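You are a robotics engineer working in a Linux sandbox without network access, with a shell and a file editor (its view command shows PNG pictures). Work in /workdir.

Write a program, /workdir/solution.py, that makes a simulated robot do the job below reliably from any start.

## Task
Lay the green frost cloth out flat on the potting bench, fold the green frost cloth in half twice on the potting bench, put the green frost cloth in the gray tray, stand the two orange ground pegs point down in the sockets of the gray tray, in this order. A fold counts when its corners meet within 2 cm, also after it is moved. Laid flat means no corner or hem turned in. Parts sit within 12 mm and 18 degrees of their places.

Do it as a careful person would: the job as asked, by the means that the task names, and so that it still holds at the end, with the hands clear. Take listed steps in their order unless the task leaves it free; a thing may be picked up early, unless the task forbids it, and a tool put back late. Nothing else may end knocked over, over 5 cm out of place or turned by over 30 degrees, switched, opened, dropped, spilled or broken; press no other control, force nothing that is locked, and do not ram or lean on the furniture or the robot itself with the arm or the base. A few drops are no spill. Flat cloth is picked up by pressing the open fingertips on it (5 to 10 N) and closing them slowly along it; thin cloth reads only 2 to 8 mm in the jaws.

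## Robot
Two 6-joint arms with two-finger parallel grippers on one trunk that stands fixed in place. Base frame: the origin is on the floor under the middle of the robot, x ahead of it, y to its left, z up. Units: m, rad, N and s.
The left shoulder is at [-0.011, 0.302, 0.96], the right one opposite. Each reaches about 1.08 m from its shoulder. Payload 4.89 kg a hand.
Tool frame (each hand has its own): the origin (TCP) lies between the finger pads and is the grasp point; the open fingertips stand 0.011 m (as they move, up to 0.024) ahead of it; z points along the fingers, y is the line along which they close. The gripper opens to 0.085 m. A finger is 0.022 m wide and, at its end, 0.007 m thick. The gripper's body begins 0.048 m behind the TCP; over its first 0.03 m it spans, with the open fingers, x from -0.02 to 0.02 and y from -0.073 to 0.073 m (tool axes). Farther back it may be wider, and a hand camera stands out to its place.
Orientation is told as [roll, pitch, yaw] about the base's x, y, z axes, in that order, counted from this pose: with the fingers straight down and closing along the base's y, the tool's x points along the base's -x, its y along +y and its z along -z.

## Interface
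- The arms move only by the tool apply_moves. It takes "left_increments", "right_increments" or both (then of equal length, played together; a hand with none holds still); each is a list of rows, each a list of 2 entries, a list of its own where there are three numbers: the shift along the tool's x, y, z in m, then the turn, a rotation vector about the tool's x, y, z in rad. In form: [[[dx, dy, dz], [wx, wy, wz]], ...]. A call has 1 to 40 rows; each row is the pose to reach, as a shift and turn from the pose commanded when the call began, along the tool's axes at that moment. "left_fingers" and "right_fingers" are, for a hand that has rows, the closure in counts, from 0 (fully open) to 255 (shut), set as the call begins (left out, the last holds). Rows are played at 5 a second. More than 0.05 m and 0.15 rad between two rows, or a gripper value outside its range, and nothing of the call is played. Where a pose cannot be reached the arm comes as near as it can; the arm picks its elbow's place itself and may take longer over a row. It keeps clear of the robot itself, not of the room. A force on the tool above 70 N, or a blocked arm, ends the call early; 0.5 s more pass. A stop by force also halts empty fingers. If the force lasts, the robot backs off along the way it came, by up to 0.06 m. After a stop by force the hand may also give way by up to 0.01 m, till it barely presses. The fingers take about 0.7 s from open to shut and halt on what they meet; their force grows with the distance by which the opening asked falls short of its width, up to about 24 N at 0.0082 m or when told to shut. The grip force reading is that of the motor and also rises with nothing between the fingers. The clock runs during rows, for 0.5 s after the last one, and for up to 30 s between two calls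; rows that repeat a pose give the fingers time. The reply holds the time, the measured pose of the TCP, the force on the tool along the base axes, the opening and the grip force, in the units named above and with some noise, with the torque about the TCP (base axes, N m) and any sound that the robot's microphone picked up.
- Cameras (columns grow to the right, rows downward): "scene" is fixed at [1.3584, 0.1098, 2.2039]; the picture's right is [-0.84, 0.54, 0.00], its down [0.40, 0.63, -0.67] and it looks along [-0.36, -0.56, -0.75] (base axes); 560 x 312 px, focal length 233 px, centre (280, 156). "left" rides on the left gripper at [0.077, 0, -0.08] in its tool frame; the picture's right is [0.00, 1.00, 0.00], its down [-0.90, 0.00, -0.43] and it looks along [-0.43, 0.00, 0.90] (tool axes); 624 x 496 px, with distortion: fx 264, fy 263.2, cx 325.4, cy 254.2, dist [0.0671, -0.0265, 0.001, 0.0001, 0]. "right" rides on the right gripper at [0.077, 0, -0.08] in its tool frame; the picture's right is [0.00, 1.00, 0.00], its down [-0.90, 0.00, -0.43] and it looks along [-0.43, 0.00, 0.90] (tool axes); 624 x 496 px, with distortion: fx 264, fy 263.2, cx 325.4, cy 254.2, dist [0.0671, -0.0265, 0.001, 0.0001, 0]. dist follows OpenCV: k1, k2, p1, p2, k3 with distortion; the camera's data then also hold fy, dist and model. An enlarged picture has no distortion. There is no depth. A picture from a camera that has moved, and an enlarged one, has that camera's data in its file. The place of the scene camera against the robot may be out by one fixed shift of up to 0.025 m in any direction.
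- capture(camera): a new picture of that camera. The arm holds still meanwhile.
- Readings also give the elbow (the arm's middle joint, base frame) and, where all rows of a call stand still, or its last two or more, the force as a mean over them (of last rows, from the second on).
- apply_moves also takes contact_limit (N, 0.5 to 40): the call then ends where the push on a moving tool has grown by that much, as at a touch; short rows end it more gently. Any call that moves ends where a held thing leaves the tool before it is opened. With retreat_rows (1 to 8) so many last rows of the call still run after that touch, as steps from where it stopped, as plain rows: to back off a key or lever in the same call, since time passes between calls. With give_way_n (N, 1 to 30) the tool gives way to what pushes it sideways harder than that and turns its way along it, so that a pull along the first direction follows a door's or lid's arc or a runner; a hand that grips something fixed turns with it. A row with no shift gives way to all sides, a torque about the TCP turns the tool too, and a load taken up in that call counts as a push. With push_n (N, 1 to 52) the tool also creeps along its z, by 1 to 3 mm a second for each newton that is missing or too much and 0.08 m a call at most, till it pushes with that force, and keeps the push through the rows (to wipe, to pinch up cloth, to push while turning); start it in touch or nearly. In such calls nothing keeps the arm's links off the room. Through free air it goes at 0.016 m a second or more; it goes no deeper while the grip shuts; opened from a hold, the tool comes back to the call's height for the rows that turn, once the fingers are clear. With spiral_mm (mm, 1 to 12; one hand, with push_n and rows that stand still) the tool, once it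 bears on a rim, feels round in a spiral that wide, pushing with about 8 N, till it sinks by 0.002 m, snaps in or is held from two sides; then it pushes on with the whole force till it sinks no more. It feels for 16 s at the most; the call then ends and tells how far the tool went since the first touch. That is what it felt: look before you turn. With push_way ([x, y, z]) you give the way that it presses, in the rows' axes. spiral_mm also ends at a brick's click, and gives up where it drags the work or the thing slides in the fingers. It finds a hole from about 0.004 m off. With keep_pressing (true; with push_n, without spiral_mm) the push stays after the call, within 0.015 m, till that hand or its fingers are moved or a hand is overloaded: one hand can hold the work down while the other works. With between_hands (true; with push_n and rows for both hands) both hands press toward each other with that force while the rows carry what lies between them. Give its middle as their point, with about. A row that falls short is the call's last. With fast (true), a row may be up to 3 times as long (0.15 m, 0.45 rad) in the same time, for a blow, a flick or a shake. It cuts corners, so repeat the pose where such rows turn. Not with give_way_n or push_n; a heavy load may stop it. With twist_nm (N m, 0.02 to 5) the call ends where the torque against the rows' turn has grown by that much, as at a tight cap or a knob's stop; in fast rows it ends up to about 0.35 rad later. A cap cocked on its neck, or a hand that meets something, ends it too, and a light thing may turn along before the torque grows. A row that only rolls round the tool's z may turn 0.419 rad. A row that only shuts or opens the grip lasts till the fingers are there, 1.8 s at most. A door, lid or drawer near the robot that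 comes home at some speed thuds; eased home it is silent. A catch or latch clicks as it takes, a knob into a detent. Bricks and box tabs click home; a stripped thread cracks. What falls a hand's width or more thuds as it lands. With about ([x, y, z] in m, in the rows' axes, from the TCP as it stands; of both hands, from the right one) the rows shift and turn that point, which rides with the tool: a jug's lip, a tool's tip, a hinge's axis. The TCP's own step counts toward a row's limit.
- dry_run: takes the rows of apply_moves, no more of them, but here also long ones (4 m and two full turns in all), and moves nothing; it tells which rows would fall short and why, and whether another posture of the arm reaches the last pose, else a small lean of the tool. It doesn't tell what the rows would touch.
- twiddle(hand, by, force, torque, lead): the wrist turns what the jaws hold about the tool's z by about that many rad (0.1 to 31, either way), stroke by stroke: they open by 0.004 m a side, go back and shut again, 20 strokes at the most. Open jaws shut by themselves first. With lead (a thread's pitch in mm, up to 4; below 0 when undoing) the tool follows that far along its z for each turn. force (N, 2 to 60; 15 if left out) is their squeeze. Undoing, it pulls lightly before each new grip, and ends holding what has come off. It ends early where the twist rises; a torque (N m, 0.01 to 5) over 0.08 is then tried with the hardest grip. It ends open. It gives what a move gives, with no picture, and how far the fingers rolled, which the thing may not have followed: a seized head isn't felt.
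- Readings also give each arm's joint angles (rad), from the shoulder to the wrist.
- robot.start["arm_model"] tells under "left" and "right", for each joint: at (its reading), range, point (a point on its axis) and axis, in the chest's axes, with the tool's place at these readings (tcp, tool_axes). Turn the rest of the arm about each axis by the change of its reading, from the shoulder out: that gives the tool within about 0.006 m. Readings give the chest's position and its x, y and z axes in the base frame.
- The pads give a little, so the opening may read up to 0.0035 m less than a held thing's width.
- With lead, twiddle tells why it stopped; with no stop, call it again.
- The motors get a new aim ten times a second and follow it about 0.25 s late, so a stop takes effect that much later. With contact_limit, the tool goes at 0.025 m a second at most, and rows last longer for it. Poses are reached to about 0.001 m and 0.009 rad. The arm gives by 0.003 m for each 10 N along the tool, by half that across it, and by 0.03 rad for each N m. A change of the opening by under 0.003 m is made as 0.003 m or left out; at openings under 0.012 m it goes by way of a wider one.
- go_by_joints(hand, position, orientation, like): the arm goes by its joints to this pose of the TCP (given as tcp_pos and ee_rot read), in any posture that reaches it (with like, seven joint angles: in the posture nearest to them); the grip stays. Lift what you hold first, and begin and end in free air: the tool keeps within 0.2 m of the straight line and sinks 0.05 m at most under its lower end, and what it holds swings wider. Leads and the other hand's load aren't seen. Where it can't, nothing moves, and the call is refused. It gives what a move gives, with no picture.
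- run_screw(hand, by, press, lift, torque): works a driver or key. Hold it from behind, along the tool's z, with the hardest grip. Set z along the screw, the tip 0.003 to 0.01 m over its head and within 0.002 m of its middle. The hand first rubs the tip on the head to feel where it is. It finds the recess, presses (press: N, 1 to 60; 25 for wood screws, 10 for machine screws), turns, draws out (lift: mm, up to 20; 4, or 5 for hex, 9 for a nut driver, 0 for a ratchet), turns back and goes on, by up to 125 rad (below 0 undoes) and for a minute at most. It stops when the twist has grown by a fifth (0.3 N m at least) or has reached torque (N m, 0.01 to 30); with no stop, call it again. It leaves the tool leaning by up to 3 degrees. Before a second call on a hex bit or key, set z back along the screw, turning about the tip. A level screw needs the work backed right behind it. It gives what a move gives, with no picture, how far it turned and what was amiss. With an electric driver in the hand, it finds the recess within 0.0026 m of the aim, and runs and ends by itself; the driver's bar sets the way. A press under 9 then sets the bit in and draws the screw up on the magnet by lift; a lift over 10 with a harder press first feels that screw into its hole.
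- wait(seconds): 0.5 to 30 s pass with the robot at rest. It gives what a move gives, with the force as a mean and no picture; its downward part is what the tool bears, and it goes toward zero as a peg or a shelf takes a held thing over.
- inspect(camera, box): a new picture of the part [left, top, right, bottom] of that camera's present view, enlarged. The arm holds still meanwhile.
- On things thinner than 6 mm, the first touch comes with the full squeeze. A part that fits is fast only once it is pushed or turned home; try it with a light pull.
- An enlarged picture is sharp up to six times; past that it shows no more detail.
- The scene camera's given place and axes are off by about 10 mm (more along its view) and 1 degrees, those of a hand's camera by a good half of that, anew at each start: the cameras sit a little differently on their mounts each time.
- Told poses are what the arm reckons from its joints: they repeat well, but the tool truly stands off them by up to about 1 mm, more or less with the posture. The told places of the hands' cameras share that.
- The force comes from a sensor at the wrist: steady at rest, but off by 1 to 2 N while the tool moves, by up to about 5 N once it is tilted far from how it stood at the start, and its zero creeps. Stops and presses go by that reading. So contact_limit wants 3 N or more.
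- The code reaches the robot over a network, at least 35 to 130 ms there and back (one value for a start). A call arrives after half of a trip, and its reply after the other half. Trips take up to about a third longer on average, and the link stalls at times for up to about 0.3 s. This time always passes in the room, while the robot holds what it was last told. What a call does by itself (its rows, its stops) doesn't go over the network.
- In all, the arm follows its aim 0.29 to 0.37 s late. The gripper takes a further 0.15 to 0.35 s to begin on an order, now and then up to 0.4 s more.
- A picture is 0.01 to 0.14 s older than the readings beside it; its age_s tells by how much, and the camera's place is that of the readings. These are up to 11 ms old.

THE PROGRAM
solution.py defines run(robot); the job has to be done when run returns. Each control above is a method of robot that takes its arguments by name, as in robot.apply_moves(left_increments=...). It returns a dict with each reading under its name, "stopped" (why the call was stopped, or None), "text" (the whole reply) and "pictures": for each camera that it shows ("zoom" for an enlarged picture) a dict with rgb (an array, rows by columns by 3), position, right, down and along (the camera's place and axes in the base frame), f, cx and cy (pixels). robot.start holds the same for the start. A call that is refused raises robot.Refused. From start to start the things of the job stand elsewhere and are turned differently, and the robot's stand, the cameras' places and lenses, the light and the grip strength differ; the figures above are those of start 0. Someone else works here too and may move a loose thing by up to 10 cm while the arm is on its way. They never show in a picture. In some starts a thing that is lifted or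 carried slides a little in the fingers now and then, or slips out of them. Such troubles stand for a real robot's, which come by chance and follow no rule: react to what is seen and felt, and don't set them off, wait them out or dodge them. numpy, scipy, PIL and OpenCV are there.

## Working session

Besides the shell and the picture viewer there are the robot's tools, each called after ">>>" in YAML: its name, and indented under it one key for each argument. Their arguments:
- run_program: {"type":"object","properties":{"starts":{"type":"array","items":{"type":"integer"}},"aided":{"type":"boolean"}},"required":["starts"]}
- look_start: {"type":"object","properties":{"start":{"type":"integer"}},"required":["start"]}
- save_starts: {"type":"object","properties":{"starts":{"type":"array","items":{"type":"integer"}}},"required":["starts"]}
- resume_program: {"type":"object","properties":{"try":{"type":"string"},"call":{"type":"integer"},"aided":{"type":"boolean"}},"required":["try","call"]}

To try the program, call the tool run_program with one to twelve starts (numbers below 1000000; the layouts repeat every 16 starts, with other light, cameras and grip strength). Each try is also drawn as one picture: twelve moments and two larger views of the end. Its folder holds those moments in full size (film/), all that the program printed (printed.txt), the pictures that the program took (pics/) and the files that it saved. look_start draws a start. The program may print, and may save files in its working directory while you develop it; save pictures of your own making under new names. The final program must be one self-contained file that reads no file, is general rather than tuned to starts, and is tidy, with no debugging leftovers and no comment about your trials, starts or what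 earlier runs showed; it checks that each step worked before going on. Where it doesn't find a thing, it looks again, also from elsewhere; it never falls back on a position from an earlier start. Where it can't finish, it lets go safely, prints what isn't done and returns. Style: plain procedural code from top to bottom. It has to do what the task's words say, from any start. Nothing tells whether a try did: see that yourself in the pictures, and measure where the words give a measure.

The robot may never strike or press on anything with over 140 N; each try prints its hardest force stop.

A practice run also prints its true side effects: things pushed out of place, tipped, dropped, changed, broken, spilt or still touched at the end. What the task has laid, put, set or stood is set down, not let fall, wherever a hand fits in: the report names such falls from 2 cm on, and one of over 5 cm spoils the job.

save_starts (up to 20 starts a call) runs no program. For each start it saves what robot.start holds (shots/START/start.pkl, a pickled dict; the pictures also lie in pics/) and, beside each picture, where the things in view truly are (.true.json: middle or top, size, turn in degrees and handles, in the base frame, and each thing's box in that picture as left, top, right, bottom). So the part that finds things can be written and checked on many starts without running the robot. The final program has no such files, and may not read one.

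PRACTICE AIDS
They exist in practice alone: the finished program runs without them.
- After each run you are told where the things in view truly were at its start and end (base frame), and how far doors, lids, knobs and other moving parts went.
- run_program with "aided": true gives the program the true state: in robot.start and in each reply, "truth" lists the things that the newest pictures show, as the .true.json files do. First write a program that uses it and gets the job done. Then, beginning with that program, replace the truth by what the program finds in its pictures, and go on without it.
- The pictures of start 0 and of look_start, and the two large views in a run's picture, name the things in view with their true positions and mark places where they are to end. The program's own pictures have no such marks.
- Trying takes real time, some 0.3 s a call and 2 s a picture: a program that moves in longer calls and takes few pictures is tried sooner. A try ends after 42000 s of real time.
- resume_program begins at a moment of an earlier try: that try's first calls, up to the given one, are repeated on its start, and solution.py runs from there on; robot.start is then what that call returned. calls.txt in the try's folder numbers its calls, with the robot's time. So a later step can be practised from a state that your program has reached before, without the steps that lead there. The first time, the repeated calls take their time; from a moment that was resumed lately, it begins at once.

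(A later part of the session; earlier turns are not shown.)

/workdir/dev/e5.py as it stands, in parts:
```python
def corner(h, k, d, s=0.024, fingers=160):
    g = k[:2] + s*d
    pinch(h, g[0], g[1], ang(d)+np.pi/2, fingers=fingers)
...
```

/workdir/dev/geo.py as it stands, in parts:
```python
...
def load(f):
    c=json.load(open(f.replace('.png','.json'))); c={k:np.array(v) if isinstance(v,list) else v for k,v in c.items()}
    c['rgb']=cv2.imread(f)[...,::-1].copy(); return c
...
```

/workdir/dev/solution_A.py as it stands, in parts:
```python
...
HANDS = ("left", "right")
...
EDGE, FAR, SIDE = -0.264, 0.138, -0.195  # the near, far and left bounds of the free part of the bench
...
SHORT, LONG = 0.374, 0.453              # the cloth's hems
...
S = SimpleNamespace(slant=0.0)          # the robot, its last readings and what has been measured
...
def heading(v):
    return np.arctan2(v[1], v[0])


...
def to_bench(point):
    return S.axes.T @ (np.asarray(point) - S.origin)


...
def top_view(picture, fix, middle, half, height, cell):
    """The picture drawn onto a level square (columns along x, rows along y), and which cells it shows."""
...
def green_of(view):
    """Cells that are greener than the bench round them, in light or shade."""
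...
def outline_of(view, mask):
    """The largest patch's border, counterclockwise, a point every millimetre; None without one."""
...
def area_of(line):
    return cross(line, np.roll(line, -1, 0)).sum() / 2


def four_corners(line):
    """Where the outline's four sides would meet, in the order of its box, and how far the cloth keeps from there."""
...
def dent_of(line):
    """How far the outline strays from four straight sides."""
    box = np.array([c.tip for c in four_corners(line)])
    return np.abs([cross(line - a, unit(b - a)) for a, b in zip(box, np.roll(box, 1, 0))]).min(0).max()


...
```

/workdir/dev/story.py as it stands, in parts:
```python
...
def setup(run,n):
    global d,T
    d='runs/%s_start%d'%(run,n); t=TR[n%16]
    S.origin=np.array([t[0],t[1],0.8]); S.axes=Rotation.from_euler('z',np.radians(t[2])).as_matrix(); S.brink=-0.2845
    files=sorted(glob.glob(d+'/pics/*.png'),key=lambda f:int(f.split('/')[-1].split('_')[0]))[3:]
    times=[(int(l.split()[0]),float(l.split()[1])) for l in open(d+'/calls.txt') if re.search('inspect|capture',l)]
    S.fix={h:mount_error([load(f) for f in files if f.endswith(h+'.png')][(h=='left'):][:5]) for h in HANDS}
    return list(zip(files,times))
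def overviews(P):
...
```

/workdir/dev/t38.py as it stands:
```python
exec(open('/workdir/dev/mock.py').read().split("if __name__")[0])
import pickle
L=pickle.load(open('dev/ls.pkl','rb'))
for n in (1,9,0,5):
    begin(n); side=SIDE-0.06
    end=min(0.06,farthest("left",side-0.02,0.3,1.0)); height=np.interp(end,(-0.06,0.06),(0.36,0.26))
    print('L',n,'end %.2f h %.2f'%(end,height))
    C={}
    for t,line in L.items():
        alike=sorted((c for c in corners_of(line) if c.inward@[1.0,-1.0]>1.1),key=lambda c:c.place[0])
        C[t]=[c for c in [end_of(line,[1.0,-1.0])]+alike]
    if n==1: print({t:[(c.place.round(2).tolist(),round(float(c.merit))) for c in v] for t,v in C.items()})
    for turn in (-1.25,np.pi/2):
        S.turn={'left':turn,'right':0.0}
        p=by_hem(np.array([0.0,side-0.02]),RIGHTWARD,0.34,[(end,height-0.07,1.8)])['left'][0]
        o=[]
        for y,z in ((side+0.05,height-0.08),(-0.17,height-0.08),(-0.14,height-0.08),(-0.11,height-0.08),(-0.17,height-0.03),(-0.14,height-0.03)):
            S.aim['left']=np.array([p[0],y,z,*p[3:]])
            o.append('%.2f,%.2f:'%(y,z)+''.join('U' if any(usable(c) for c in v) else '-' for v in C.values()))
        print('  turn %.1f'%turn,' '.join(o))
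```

View /workdir/dev/m.png

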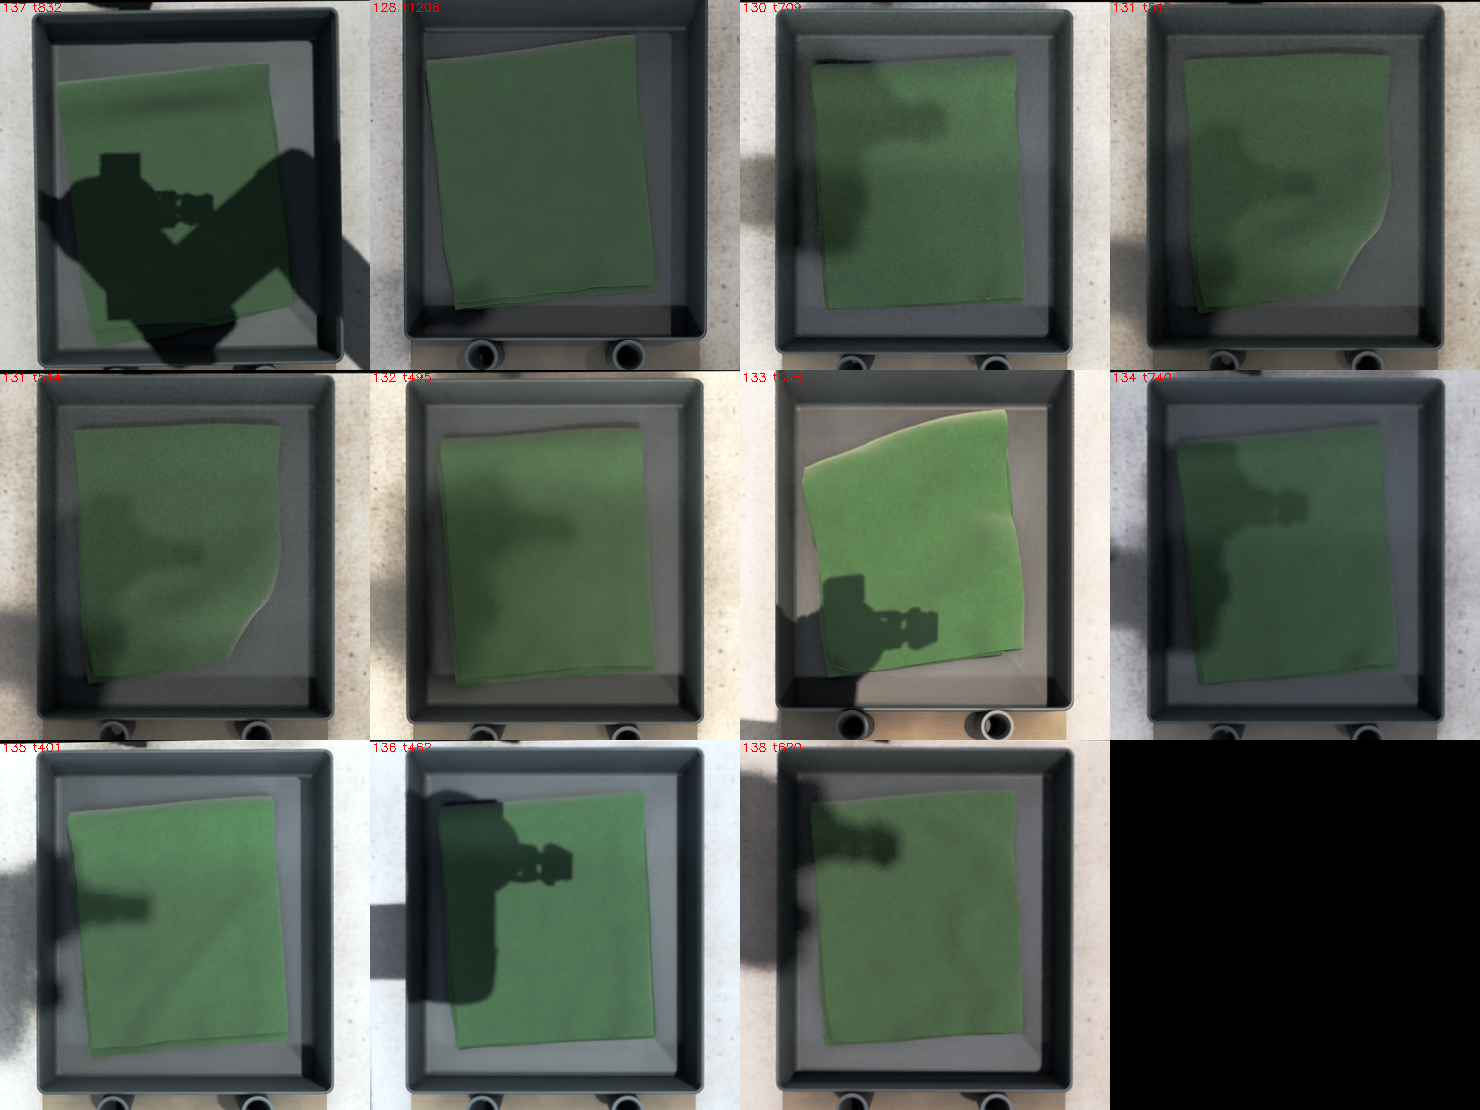

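```bash
cd /workdir; cat > dev/t39.py <<'E'
import sys; sys.argv=sys.argv[:1]
exec(open('dev/story.py').read().split("if __name__")[0])
import json
tiles=[]
for n in (137,128,130,131,132,133,134,135,136,138,129,139):
    P=setup('111',n)
    for c,t,v,line in overviews(P):
        if line is not None and len(line)>600 and abs(area_of(line)/(SHORT*LONG/4)-1)<0.12 and dent_of(line)<0.025:
            K=[k.tip for k in four_corners(line)]
            print(n,'bench',t,'%.3f'%(area_of(line)/(SHORT*LONG/4)),[round(np.linalg.norm(K[i]-K[(i+1)%4])*1000) for i in range(4)],[round(k.gap*1000) for k in four_corners(line)],round(dent_of(line)*1000),K[0].round(3))
    for f,(c,t) in P:
        if 'zoom' not in f: continue
        e=to_bench(json.load(open(f[:-3]+'json'))['position'])
        if abs(e[2]-0.4)<0.012 and abs(e[1])<0.03:
            p=load(f)
            for h in HANDS:
                v=top_view(p,S.fix[h],(0,0),0.17,0.025,0.0006)
                line=outline_of(v,green_of(v))
                if line is None: continue
                K=[k.tip for k in four_corners(line)]
                print(n,'  tray',h,t,'%.3f'%(area_of(line)/(SHORT*LONG/4)),[round(np.linalg.norm(K[i]-K[(i+1)%4])*1000) for i in range(4)],np.mean(K,0).round(3),round(np.degrees(heading(K[1]-K[0]+K[2]-K[3])),1))
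E
time python3 dev/t39.py
```

```text
137 bench 748.6 1.019 [221, 196, 216, 199] [10, 3, 0, 9] 8 [-0.312 -0.283]
137   tray left 832.1 1.094 [249, 195, 224, 194] [-0.013  0.006] 7.5
137   tray right 832.1 1.030 [243, 189, 218, 189] [-0.006  0.009] 6.6
128 bench 1150.7 1.022 [227, 190, 229, 189] [1, 4, 3, 3] 3 [-0.308 -0.277]
128   tray left 1206.1 1.051 [231, 193, 233, 191] [0.009 0.012] 6.1
128   tray right 1206.1 1.005 [226, 188, 228, 188] [0.005 0.014] 6.0
130 bench 657.4 1.024 [226, 192, 227, 185] [8, 1, 4, 1] 6 [-0.311 -0.268]
130   tray left 709.2 1.003 [226, 190, 227, 187] [0.001 0.006] 3.0
130   tray right 709.2 0.935 [219, 183, 219, 181] [0.004 0.013] 3.6
131 bench 460.2 0.985 [229, 189, 208, 183] [2, 3, 4, 1] 12 [-0.311 -0.299]
131 bench 1616.0 1.001 [234, 193, 211, 194] [11, 5, 3, 1] 8 [-0.313 -0.273]
131   tray left 512.4 0.936 [238, 190, 242, 152] [-0.001  0.012] -1.9
131   tray right 512.4 0.837 [225, 179, 231, 145] [0.002 0.013] -2.1
131   tray left 514.0 0.935 [238, 190, 242, 151] [-0.001  0.012] -1.9
131   tray right 514.0 0.836 [224, 179, 229, 145] [0.002 0.012] -2.1
132 bench 444.6 0.998 [228, 194, 211, 186] [0, 4, 3, 2] 7 [-0.311 -0.289]
132   tray left 495.8 0.996 [226, 189, 227, 188] [-0.002  0.008] 3.8
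132   tray right 495.8 0.976 [223, 187, 225, 186] [0.005 0.005] 3.9
133 bench 546.2 1.006 [231, 189, 219, 190] [2, 2, 4, 7] 7 [-0.311 -0.279]
133   tray left 596.3 0.948 [190, 202, 228, 196] [0.003 0.011] 6.1
133   tray right 596.3 0.980 [192, 205, 233, 197] [0.013 0.003] 6.1
134 bench 687.5 1.019 [230, 191, 231, 187] [5, 1, 1, 11] 9 [-0.313 -0.254]
134   tray left 740.9 0.995 [223, 189, 227, 186] [-0.001  0.007] 4.8
134   tray right 740.9 0.997 [224, 189, 227, 186] [0.004 0.01 ] 5.2
135 bench 350.0 1.024 [234, 191, 226, 189] [7, 4, 3, 1] 5 [-0.317 -0.271]
135   tray left 401.5 0.998 [227, 189, 227, 187] [-0.002  0.006] 4.5
135   tray right 401.5 0.976 [224, 187, 224, 185] [ 0.    -0.007] 3.9
136 bench 414.4 1.030 [223, 193, 229, 190] [5, 4, 4, 1] 4 [-0.307 -0.261]
136   tray left 462.5 1.001 [222, 191, 228, 189] [0.003 0.008] 3.3
136   tray right 462.5 1.056 [228, 196, 234, 193] [0.012 0.002] 3.0
138 bench 571.5 0.985 [222, 190, 219, 189] [3, 0, 3, 7] 7 [-0.308 -0.275]
138   tray left 620.1 0.990 [224, 189, 225, 188] [0.006 0.008] 3.3
138   tray right 620.1 1.042 [229, 194, 231, 192] [0.017 0.005] 3.8
129 bench 2499.9 1.051 [229, 188, 238, 198] [12, 2, 6, 17] 17 [-0.316 -0.275]
129 bench 2576.5 0.991 [215, 190, 209, 196] [10, 3, 5, 1] 16 [-0.312 -0.261]
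139 bench 968.9 1.000 [218, 192, 227, 188] [5, 2, 3, 11] 9 [-0.308 -0.262]
139 bench 3611.9 1.015 [228, 192, 227, 182] [7, 2, 4, 1] 6 [-0.313 -0.279]
139 bench 3690.4 0.964 [222, 190, 204, 191] [2, 2, 4, 4] 6 [-0.313 -0.249]
real	1m5.287s
user	1m3.396s
sys	0m3.524s
```

```bash
cd /workdir; time python3 dev/t38.py 2>&1 | cut -c1-1400; cat dev/mock.py | head -70; cat dev/mock5.py
```

```text
L 1 end -0.07 h 0.36
{237: [([-0.13, -0.11], 1), ([-0.13, -0.11], 1)], 928: [([-0.25, -0.21], 0), ([-0.25, -0.21], 0), ([-0.15, -0.11], 1)], 1887: [([-0.17, -0.11], 1), ([-0.17, -0.11], 1)], 2731: [([-0.12, -0.11], 0), ([-0.2, -0.23], -1), ([-0.12, -0.11], 0)], 3430: [([-0.17, -0.11], 1), ([-0.17, -0.11], 1)], 3643: [([-0.15, -0.11], 1), ([-0.18, -0.22], -1), ([-0.15, -0.11], 1)], 3873: [([-0.14, -0.11], 0), ([-0.14, -0.11], 0)], 4051: [([-0.15, -0.11], 1), ([-0.15, -0.11], 1)], 4218: [([-0.12, -0.11], 1), ([-0.12, -0.11], 1)], 4406: [([-0.11, -0.11], 1), ([-0.11, -0.11], 1)], 4572: [([-0.15, -0.11], 1), ([-0.15, -0.11], 1)], 4830: [([-0.08, -0.11], 0), ([-0.08, -0.11], 0)]}
  turn -1.2 -0.21,0.28:---U-U------ -0.17,0.28:---U-U------ -0.14,0.28:---U-U------ -0.11,0.28:---U-U------ -0.17,0.33:---U-U------ -0.14,0.33:---U-U------
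  turn 1.6 -0.21,0.28:------------ -0.17,0.28:---U-------- -0.14,0.28:---U-U------ -0.11,0.28:---U-U------ -0.17,0.33:---U-U------ -0.14,0.33:---U-U------
L 9 end -0.04 h 0.34
  turn -1.2 -0.21,0.26:---U-U------ -0.17,0.26:---U-U------ -0.14,0.26:---U-U------ -0.11,0.26:---U-U------ -0.17,0.31:---U-U------ -0.14,0.31:---U-U------
  turn 1.6 -0.21,0.26:------------ -0.17,0.26:---U-------- -0.14,0.26:---U-U------ -0.11,0.26:---U-U------ -0.17,0.31:---U-U------ -0.14,0.31:---U-U------
L 0 end -0.05 h 0.35
  turn -1.2 -0.21,0.27:---U-U------ -0.17,0.27:---U-U------ -0.14,0.27:---U-U------ -0.11,0.27:---U-U------ -0.17,0.32:---U-U------ -0.14,0.32:---U-U------
  turn 1.6 -0.21,0.27:---U-U------ -0.17,0.27:---U-U------ -0.14,0.27:---U-U------ -0.11,0.27:---U-U------ -0.17,0.32:---U-U------ -0.14,0.32:---U-U------
L 5 end 0.06 h 0.26
  turn -1.2 -0.21,0.18:---U-U------ -0.17,0.18:---U-U------ -0.14,0.18:---U-U------ -0.11,0.18:---U-U------ -0.17,0.23:---U-U------ -0.14,0.23:---U-U------
  turn 1.6 -0.21,0.18:---U-U------ -0.17,0.18:---U-U------ -0.14,0.18:---U-U------ -0.11,0.18:---U-U------ -0.17,0.23:---U-U------ -0.14,0.23:---U-U------
import sys, inspect, time
exec(open('/workdir/dev/kin.py').read().split("def skeleton")[0])
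for f in 'flat fold pegs'.split(): exec(open('/workdir/dev/%s.py' % f).read())
scene2 = shown = scene = pairs = spread_of = keep = peek = lambda *a, **k: None
look = lambda *a: None
near = inhand = lambda h: ''
D = SimpleNamespace(truth=None, f=[])
G = SimpleNamespace(poly=None, pose={}, spans=[], bad={}, polys=[])
def setnow():
    for h in HANDS:
        p, a = G.pose[h]
        S.now[h+'_tcp_pos'] = S.origin + S.axes @ p; S.now[h+'_ee_rot'] = Rotation.from_matrix(S.axes @ a @ DOWN).as_euler('xyz')
def flag(kind, v):
    st = [f.function for f in inspect.stack(0)[2:8] if f.function not in ('move', 'act', 'check', 'carry', '<module>', 'flag', 'rise', 'grip')][:2]
    k = (kind, '<'.join(st))
    if v > 0 and v > G.bad.get(k, (0,))[0]: G.bad[k] = (round(float(v), 3), [G.pose[h][0].round(2).tolist() for h in HANDS])
def check():
    sk = {h: skeleton(h, *G.pose[h]) for h in HANDS}
    flag('arms', 0.18 - cdist(*sk.values()).min())
    for h in HANDS:
        p, a = G.pose[h]; flag('strain ' + h, strain(h, p, a)[0] - 0.003)
        b = arm_span(h, p, a)[1]; side = np.array([*along(b+np.pi/2), 0]); ax = unit(np.cross(a[:, 2], side))
        flag('j5 ' + h, abs(a[:, 2] @ side) - 0.97)
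        j6 = np.arctan2(a[:, 1] @ ax, a[:, 1] @ np.cross(ax, a[:, 2]))
        flag('j6 ' + h, abs(j6) - 2.95)
        body = np.vstack([sk[h][20:70], [p - t*a[:, 2] for t in (0.05, 0.1, 0.15)], p + a @ [0.077, 0, -0.08]])
        flag('bottle ' + h, 0.1 - cdist(body, [[0.056, -0.785, z] for z in (0.05, 0.1, 0.15, 0.19)]).min())
        flag('spout ' + h, 0.08 - cdist(body, [[0.23, -0.76, 0.26], [0.3, -0.7, 0.2]]).min())
        w = S.now[h + '_opening']
        hull = np.array([p + a @ [x, y, z] for z, rx, ry in ((-0.048, 0.02, 0.032 + w / 2), (-0.078, 0.025, 0.032 + w / 2), (-0.11, 0.035, 0.045), (-0.15, 0.04, 0.04)) for x in (-rx, rx) for y in (-ry, 0, ry)] + [p + a @ [0.1, y, -0.08] for y in (-0.025, 0.025)])
        flag('tray ' + h, np.minimum(np.minimum(0.15 - np.abs(hull[:, 0]), 0.13 - np.abs(hull[:, 1])), 0.07 - hull[:, 2]).max())
        flag('pegs ' + h, np.minimum(np.minimum(0.03 - np.abs(hull[:, 0] + 0.227), 0.125 - np.abs(hull[:, 1])), 0.045 - hull[:, 2]).max())
        flag('low ' + h, 0.034 - body[body[:, 0] > S.brink - 0.04, 2].min(initial=1))
        w = S.now[h + '_opening']; kn = [p + a @ [x, s * (0.032 + w / 2), z] for x in (-0.02, 0.02) for s in (1, -1) for z in (-0.048, -0.078)]
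        for nm, pts, r in (('beam ', body, 0.05), ('beamk ', np.array(kn), 0.0)):
            B = S.origin + pts @ S.axes.T; flag(nm + h, np.minimum(0.18 + r - B[:, 0], 0.8 + r - B[:, 2])[np.abs(B[:, 1]) < 0.55 + r].max(initial=0))
        flag('knuckle ' + h, max(min(k[0] - S.brink, 0.015 - k[2]) for k in kn))
def act(name, **args):
    S.now['stopped'] = None; S.now['text'] = ''
    if name == 'apply_moves':
        start = dict(G.pose); hs = [h for h in HANDS if h+'_increments' in args]; n = len(args[hs[0]+'_increments'])
        for h in hs:
            if h+'_fingers' in args: S.now[h+'_opening'] = max(0.006 if D.__dict__.get("thick") else 0.002, 0.0853*(1-args[h+'_fingers']/255))
        for i in range(n):
            for h in hs:
                d, w = args[h+'_increments'][i]; p, a = start[h]; new = p + a @ d, a @ Rotation.from_rotvec(w).as_matrix()
                k = 3 if args.get('fast') else 1; assert np.linalg.norm(new[0]-G.pose[h][0]) < 0.0501*k and Rotation.from_matrix(G.pose[h][1].T @ new[1]).magnitude() < 0.1501*k
                G.pose[h] = new
            check(); S.now['time'] += 0.2
            T = {h: G.pose[h][0] + TIP*G.pose[h][1][:, 2] for h in HANDS}
            if 'contact_limit' in args and ((T[hs[0]][2] < 0 and T[hs[0]][0] > S.brink + 0.002) or (len(hs) == 2 and np.linalg.norm(T['left']-T['right']) > G.spans[0])):
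                S.now['stopped'] = 'touch'
                if len(hs) == 2: G.spans.pop(0)
                break
        S.now['time'] += 0.7; setnow()
    return S.now
def zoom(hand, middle, half, height=0.002, cell=0.001, lowest=0):
    ticks = np.arange(-half, half, cell); x, y = np.meshgrid(middle[0]+ticks, middle[1]+ticks)
    rgb = np.full((*x.shape, 3), 180, np.uint8); c = np.array(middle[:2]) - half
    if G.polys and half > 0.3: G.poly = G.polys.pop(0)
    if half == 0.16 and G.pulls: G.pulls -= 1; cv2.fillPoly(rgb, [((np.array(rect(-0.3, -0.15, -0.22, -0.3))-c)/cell).round().astype(np.int32)], (60, 120, 70))
    cv2.fillPoly(rgb, [((np.array(G.poly)-c)/cell).round().astype(np.int32)], (60, 120, 70))
    return SimpleNamespace(rgb=rgb, shown=np.ones(x.shape, bool), corner=c, cell=cell, x=x, y=y)
def rect(x0, x1, y0, y1): return [(x0, y0), (x0, y1), (x1, y1), (x1, y0)]
finger_loads = lambda *a: (4.5, 4.5)
def find_tray():
    move(left=[eye_pose("left", (-0.2, 0, 0.32), 0.0, 0.0)], fingers=0); return SimpleNamespace(middle=np.zeros(2), yaw=0.0)
def begin(n):
    layout(n); G.bad = {}; S.brink = -0.28
    S.now = {'time': 0, **{h+k: v for h in HANDS for k, v in (('_opening', 0.085), ('_force', [0, 0, 4]), ('_ft_torque', [0, 0, 0]))}}
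exec(open('/workdir/dev/mock.py').read().split("if __name__")[0])
import re
for n in map(int, sys.argv[1:]):
    begin(n); r = []; D.thick = 0
    note = lambda *a: r.append(re.sub(r"\(0.002, '', ", '', ' '.join(map(str, a)))[:32]) if re.search('no stance|side|span|turn out', str(a[0])) else None
    def kite():
        G.polys = []; G.poly = rect(-0.2, -0.05, -0.3, -0.55); pick_corner('right', corners_of(overview())[0])
        G.poly = [(-0.235, -0.25), (-0.19, -0.35), (-0.1, -0.35), (-0.12, -0.23)]; G.pulls = 4; take_tail(); S.turn = {h: np.pi/2 for h in HANDS}
    kite(); G.spans = [0.345, 0.43]; G.polys = [rect(-0.25, 0.0, -0.2, -0.56)]; r.append(('LS', spread(PLUMB, 0.6))); free_left()
    kite(); G.spans = [0.55, 0.345, 0.43]
    G.polys = [[(-0.264, -0.21), (-0.264, -0.73), (0.0, -0.53), (-0.04, -0.47), (0.0, -0.42)], rect(-0.25, 0.0, -0.2, -0.56)]; r.append(('LS2', spread(PLUMB, 0.6))); free_left()
    G.polys = []; G.poly = rect(-0.22, 0.1, -0.19, -0.56); take_hem(near_hem(overview())); G.spans = [0.345, 0.43]; G.polys = [rect(-0.25, 0.0, -0.2, -0.56)]; r.append(('LS3', spread(0.0, 0.41))); free_left()
    report(n, re.sub(r' +', ' ', str(r)))
real	0m42.902s
user	0m41.327s
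sys	0m0.070s
```

```bash
cd /workdir; cat > dev/t40.py <<'E'
import sys; sys.argv=sys.argv[:1]
exec(open('dev/story.py').read().split("if __name__")[0])
import pickle
L=pickle.load(open('dev/ls.pkl','rb'))
P=setup('111',129); tiles=[]
for c,t,v,line in overviews([p for p in P if any(abs(p[1][1]-k)<1.5 for k in L)]):
    im=v.rgb.copy()
    for y in (-0.165,): 
        r=int((y-v.corner[1])/v.cell); im[r,::4]=(255,0,0)
    cc=int((EDGE+0.012-v.corner[0])/v.cell); im[::4,cc]=(255,0,0)
    im=im[150:,40:-220].transpose(1,0,2)[::-1,::-1]; im=cv2.resize(im,(370,int(370*im.shape[0]/im.shape[1])),interpolation=cv2.INTER_AREA)
    cv2.putText(im,'%d'%t,(2,11),0,0.4,(255,0,0),1); tiles.append(im)
k=4
while len(tiles)%k: tiles.append(tiles[0]*0)
cv2.imwrite('dev/m.png',np.vstack([np.hstack(tiles[i:i+k]) for i in range(0,len(tiles),k)])[...,::-1])
E
python3 dev/t40.py
```

```text
(no output)
```

View /workdir/dev/m.png

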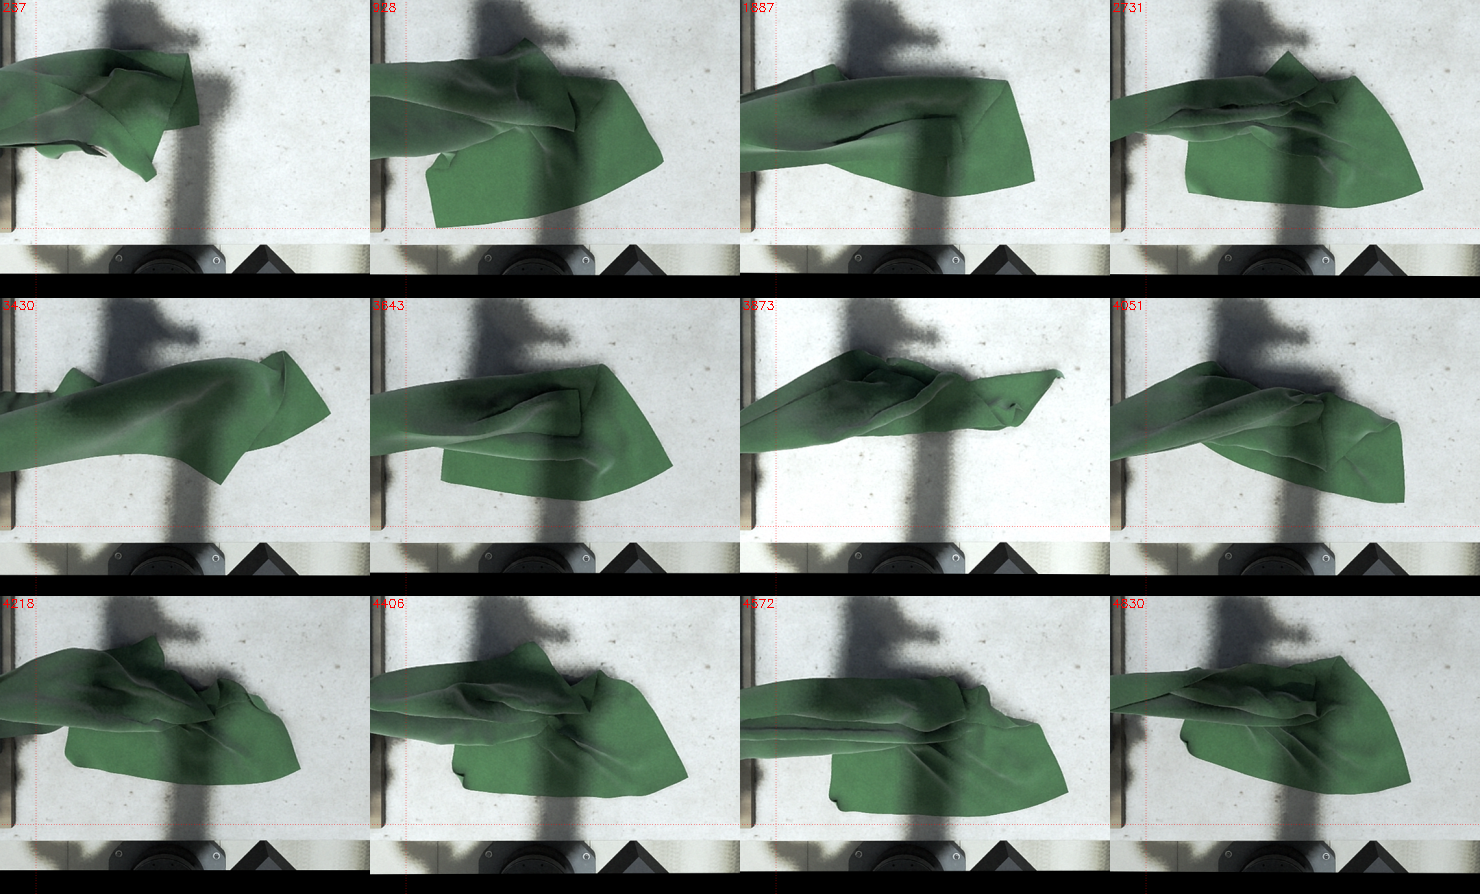

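```bash
cd /workdir; cat > dev/t41.py <<'E'
import sys; sys.argv=sys.argv[:1]
exec(open('dev/story.py').read().split("if __name__")[0])
tiles=[]
for n in (139,129,137):
    P=setup('111',n)
    dry=[int(l.split()[0]) for l in open(d+'/calls.txt') if 'dry_run' in l]
    for f,(c,t) in P:
        if c+1 in dry:
            p=load(f); e=to_bench(p['position'])
            if e[1]>-0.18: continue
            k=1
            while c+k in dry: k+=1
            v=top_view(p,S.fix['left'],(-0.28,e[1]-0.025),0.055,0.002,0.00044)
            im=v.rgb.transpose(1,0,2)[::-1,::-1].astype(float); im=(255*(im/255)**0.6).astype(np.uint8).copy()
            cv2.putText(im,'%d t%d y%.3f dry%d'%(n,t,e[1],k-1),(2,11),0,0.45,(255,0,0),1); tiles.append(im)
k=6
while len(tiles)%k: tiles.append(tiles[0]*0)
cv2.imwrite('dev/m.png',np.vstack([np.hstack(tiles[i:i+k]) for i in range(0,len(tiles),k)])[...,::-1])
E
python3 dev/t41.py; grep -h "scoop" runs/10[4-9]_start*/printed.txt 2>/dev/null | head -3; for f in $(grep -l "scooped" runs/10[0-9]_start*/printed.txt); do n=${f#*start}; n=${n%%/*}; echo -n "${f:5:3} L$((n%16)): "; grep -E "scoop|F2|tray" $f | sed -E 's/.*scoop (l|r)[a-z]* .*beyond ([0-9.]+) (.*)/[\1 \2 \3]/; s/.*scooped ([0-9.]+).*/\1/; s/.*(F2|tray)(.{0,22}).*/\1\2/' | tr '\n' ' ' | cut -c1-420; echo; done | grep -E "L(0|1|9|11):" | tail -22
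```

```text
(no output)
```

View /workdir/dev/m.png

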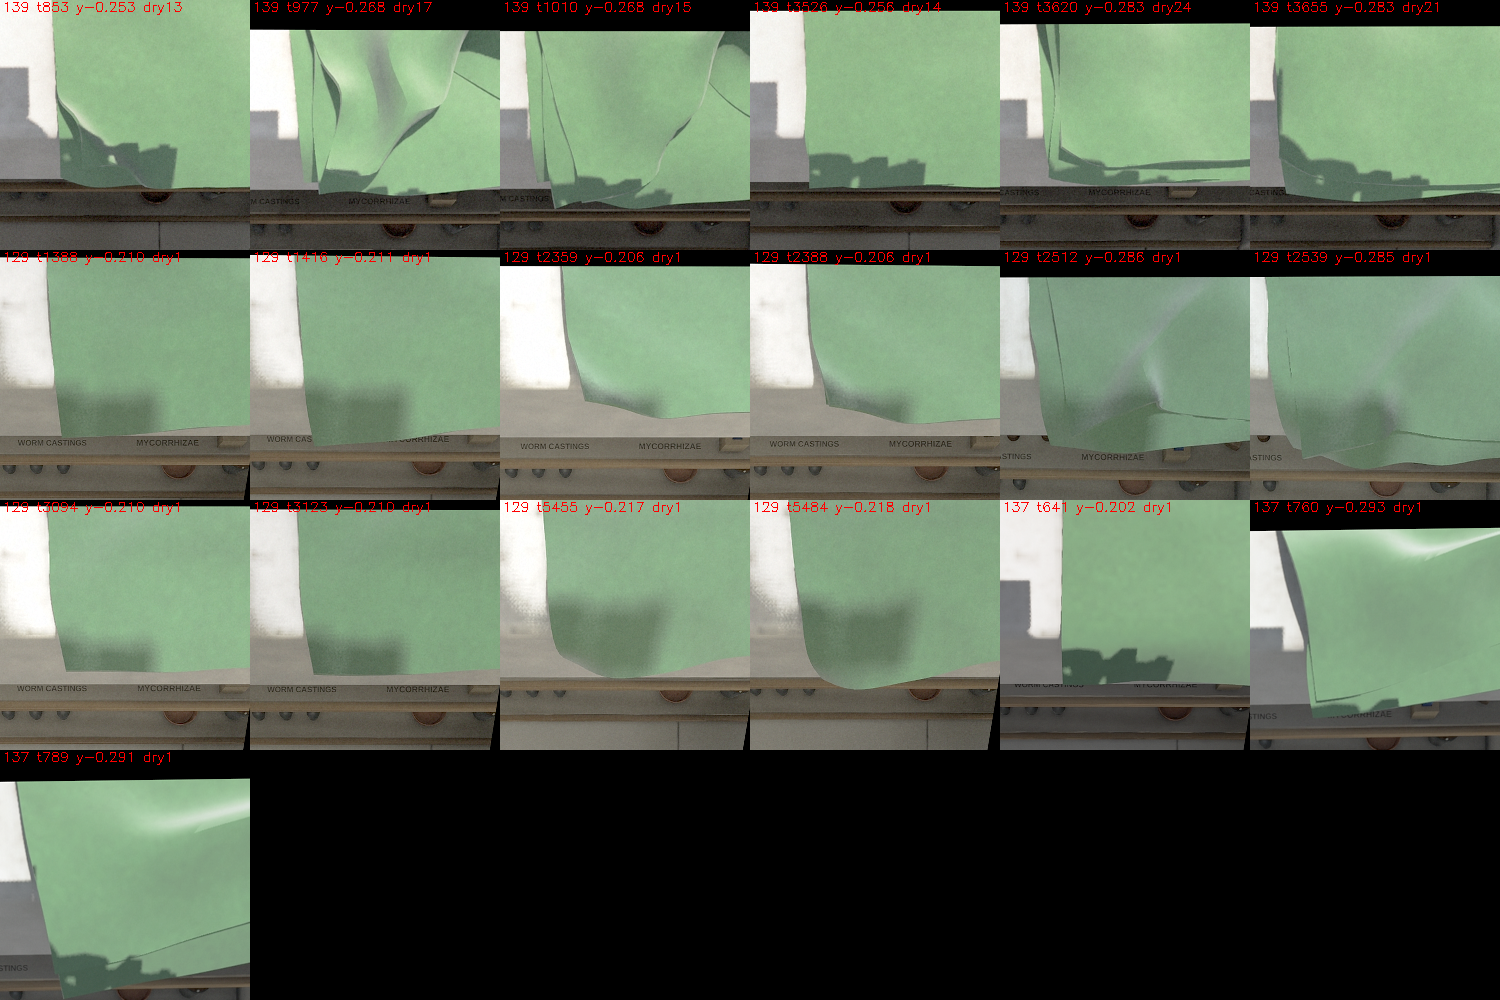

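```bash
cd /workdir; ls runs | sed 's/_start.*//' | uniq | tail -8 | tr '\n' ' '; ls runs | grep -E "^10[4-9]" | head -4; ls runs/109_start* | head; grep -l "scooped" runs/*/printed.txt 2>/dev/null | tail -3; ls old | tail -5
```

```text
103 105 106 107 108 109 110 111 105_start48
105_start49
105_start51
105_start53
runs/109_start107:
01_over.jpg
02_close.jpg
03_tail.jpg
04_tail.jpg
05_tail.jpg
06_tail.jpg
07_close.jpg
08_close.jpg
09_hang.jpg
011_start7
012_start7
013_start7
014_start20
014_start4
```

```bash
cd /workdir; ls runs/109_start107 | grep -v jpg; grep -l "scooped" runs/*/*.txt | wc -l; for f in $(grep -l "scooped" runs/10[1-9]*/*.txt); do n=${f#*start}; n=${n%%/*}; echo -n "${f:5:3} s$n L$((n%16)): "; grep -E "scoop" $f | sed -E 's/.*scoop (l|r)[a-z]* .*beyond 0.0([0-9]+) (.*)/[\1\2]/; s/.*scooped 0.00([0-9]+).*/\1/' | tr '\n' ' ' | cut -c1-200; echo; done
```

```text
calls.txt
film
film.png
log.txt
pics
printed.txt
solution.py
69
105 s48 L0: [l06] 15 [l12] 15 

105 s51 L3: [l16] 23 [l23] 36 [l34] 44 

105 s53 L5: [l15] 23 [l18] 41 [l17] 23 [l18] 43 

105 s55 L7: [l14] 23 [l14] 43 

105 s56 L8: [l15] 24 [l18] 39 [l15] 24 [l21] 39 

105 s57 L9: [l14] 23 [r21] 44 

105 s58 L10: [l19] 24 [l16] 24 

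105 s59 L11: [l15] 23 [l24] 39 

105 s61 L13: [l20] 23 [l18] 41 [l19] 23 [l19] 41 

105 s62 L14: [l16] 23 [l17] 41 [l18] 23 [l20] 41 

105 s63 L15: [l17] 27 [l18] 43 

108 s64 L0: [l12] 23 [r14] 32 [r21] 32 [l16] 23 [r18] 41 [l13] 23 [r16] 32 [r21] 35 

108 s65 L1: [l07] 29 [r19] 23 [r22] 23 

108 s66 L2: [l17] 24 [l17] 41 

108 s67 L3: [l20] 2 [l15] 2 [l16] 23 [l17] 36 [l23] 4 

108 s69 L5: [l20] 24 [l17] 32 [l22] 35 [l16] 24 [l19] 45 

108 s71 L7: [l16] 23 [l19] 36 [l27] 39 [l19] 23 [l18] 39 

108 s73 L9: [l17] 23 [r21] 4 

108 s74 L10: [l18] 24 [l21] 44 

108 s75 L11: [l18] 22 [l17] 3 [l29] 33 [l36] 44 [l15] 22 [l29] 59 

108 s77 L13: [l18] 24 [l19] 4 

108 s78 L14: [l16] 24 [l21] 35 [l30] 41 [l12] 24 [l18] 24 [l20] 24 [l12] 24 [l16] 35 [l21] 41 

108 s79 L15: [l16] 27 [l17] 44 

109 s107 L11: [l16] 25 [l22] 43 

109 s112 L0: [l23] 2 [l24] 2 

109 s113 L1: [l15] 24 [r19] 43 

109 s80 L0: [l15] 21 [l20] 21 [l17] 25 [r17] 4 

109 s81 L1: [l13] 27 [r23] 47 

109 s84 L4: [l17] 28 [l20] 44 [l15] 24 [l17] 44 [l16] 28 [l16] 44 

109 s88 L8: [l17] 24 [l16] 4 [l13] 24 [l12] 4 

109 s89 L9: [l13] 22 [r19] 41 [l15] 22 [r20] 41 

109 s91 L11: [l18] 24 [l24] 44 [l16] 27 [l23] 44 

109 s92 L12: [l17] 24 [l23] 43 [l17] 24 [l18] 48 

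109 s96 L0: [l12] 25 [r21] 36 [r25] 36 [l11] 25 [r16] 29 [r26] 32 
```

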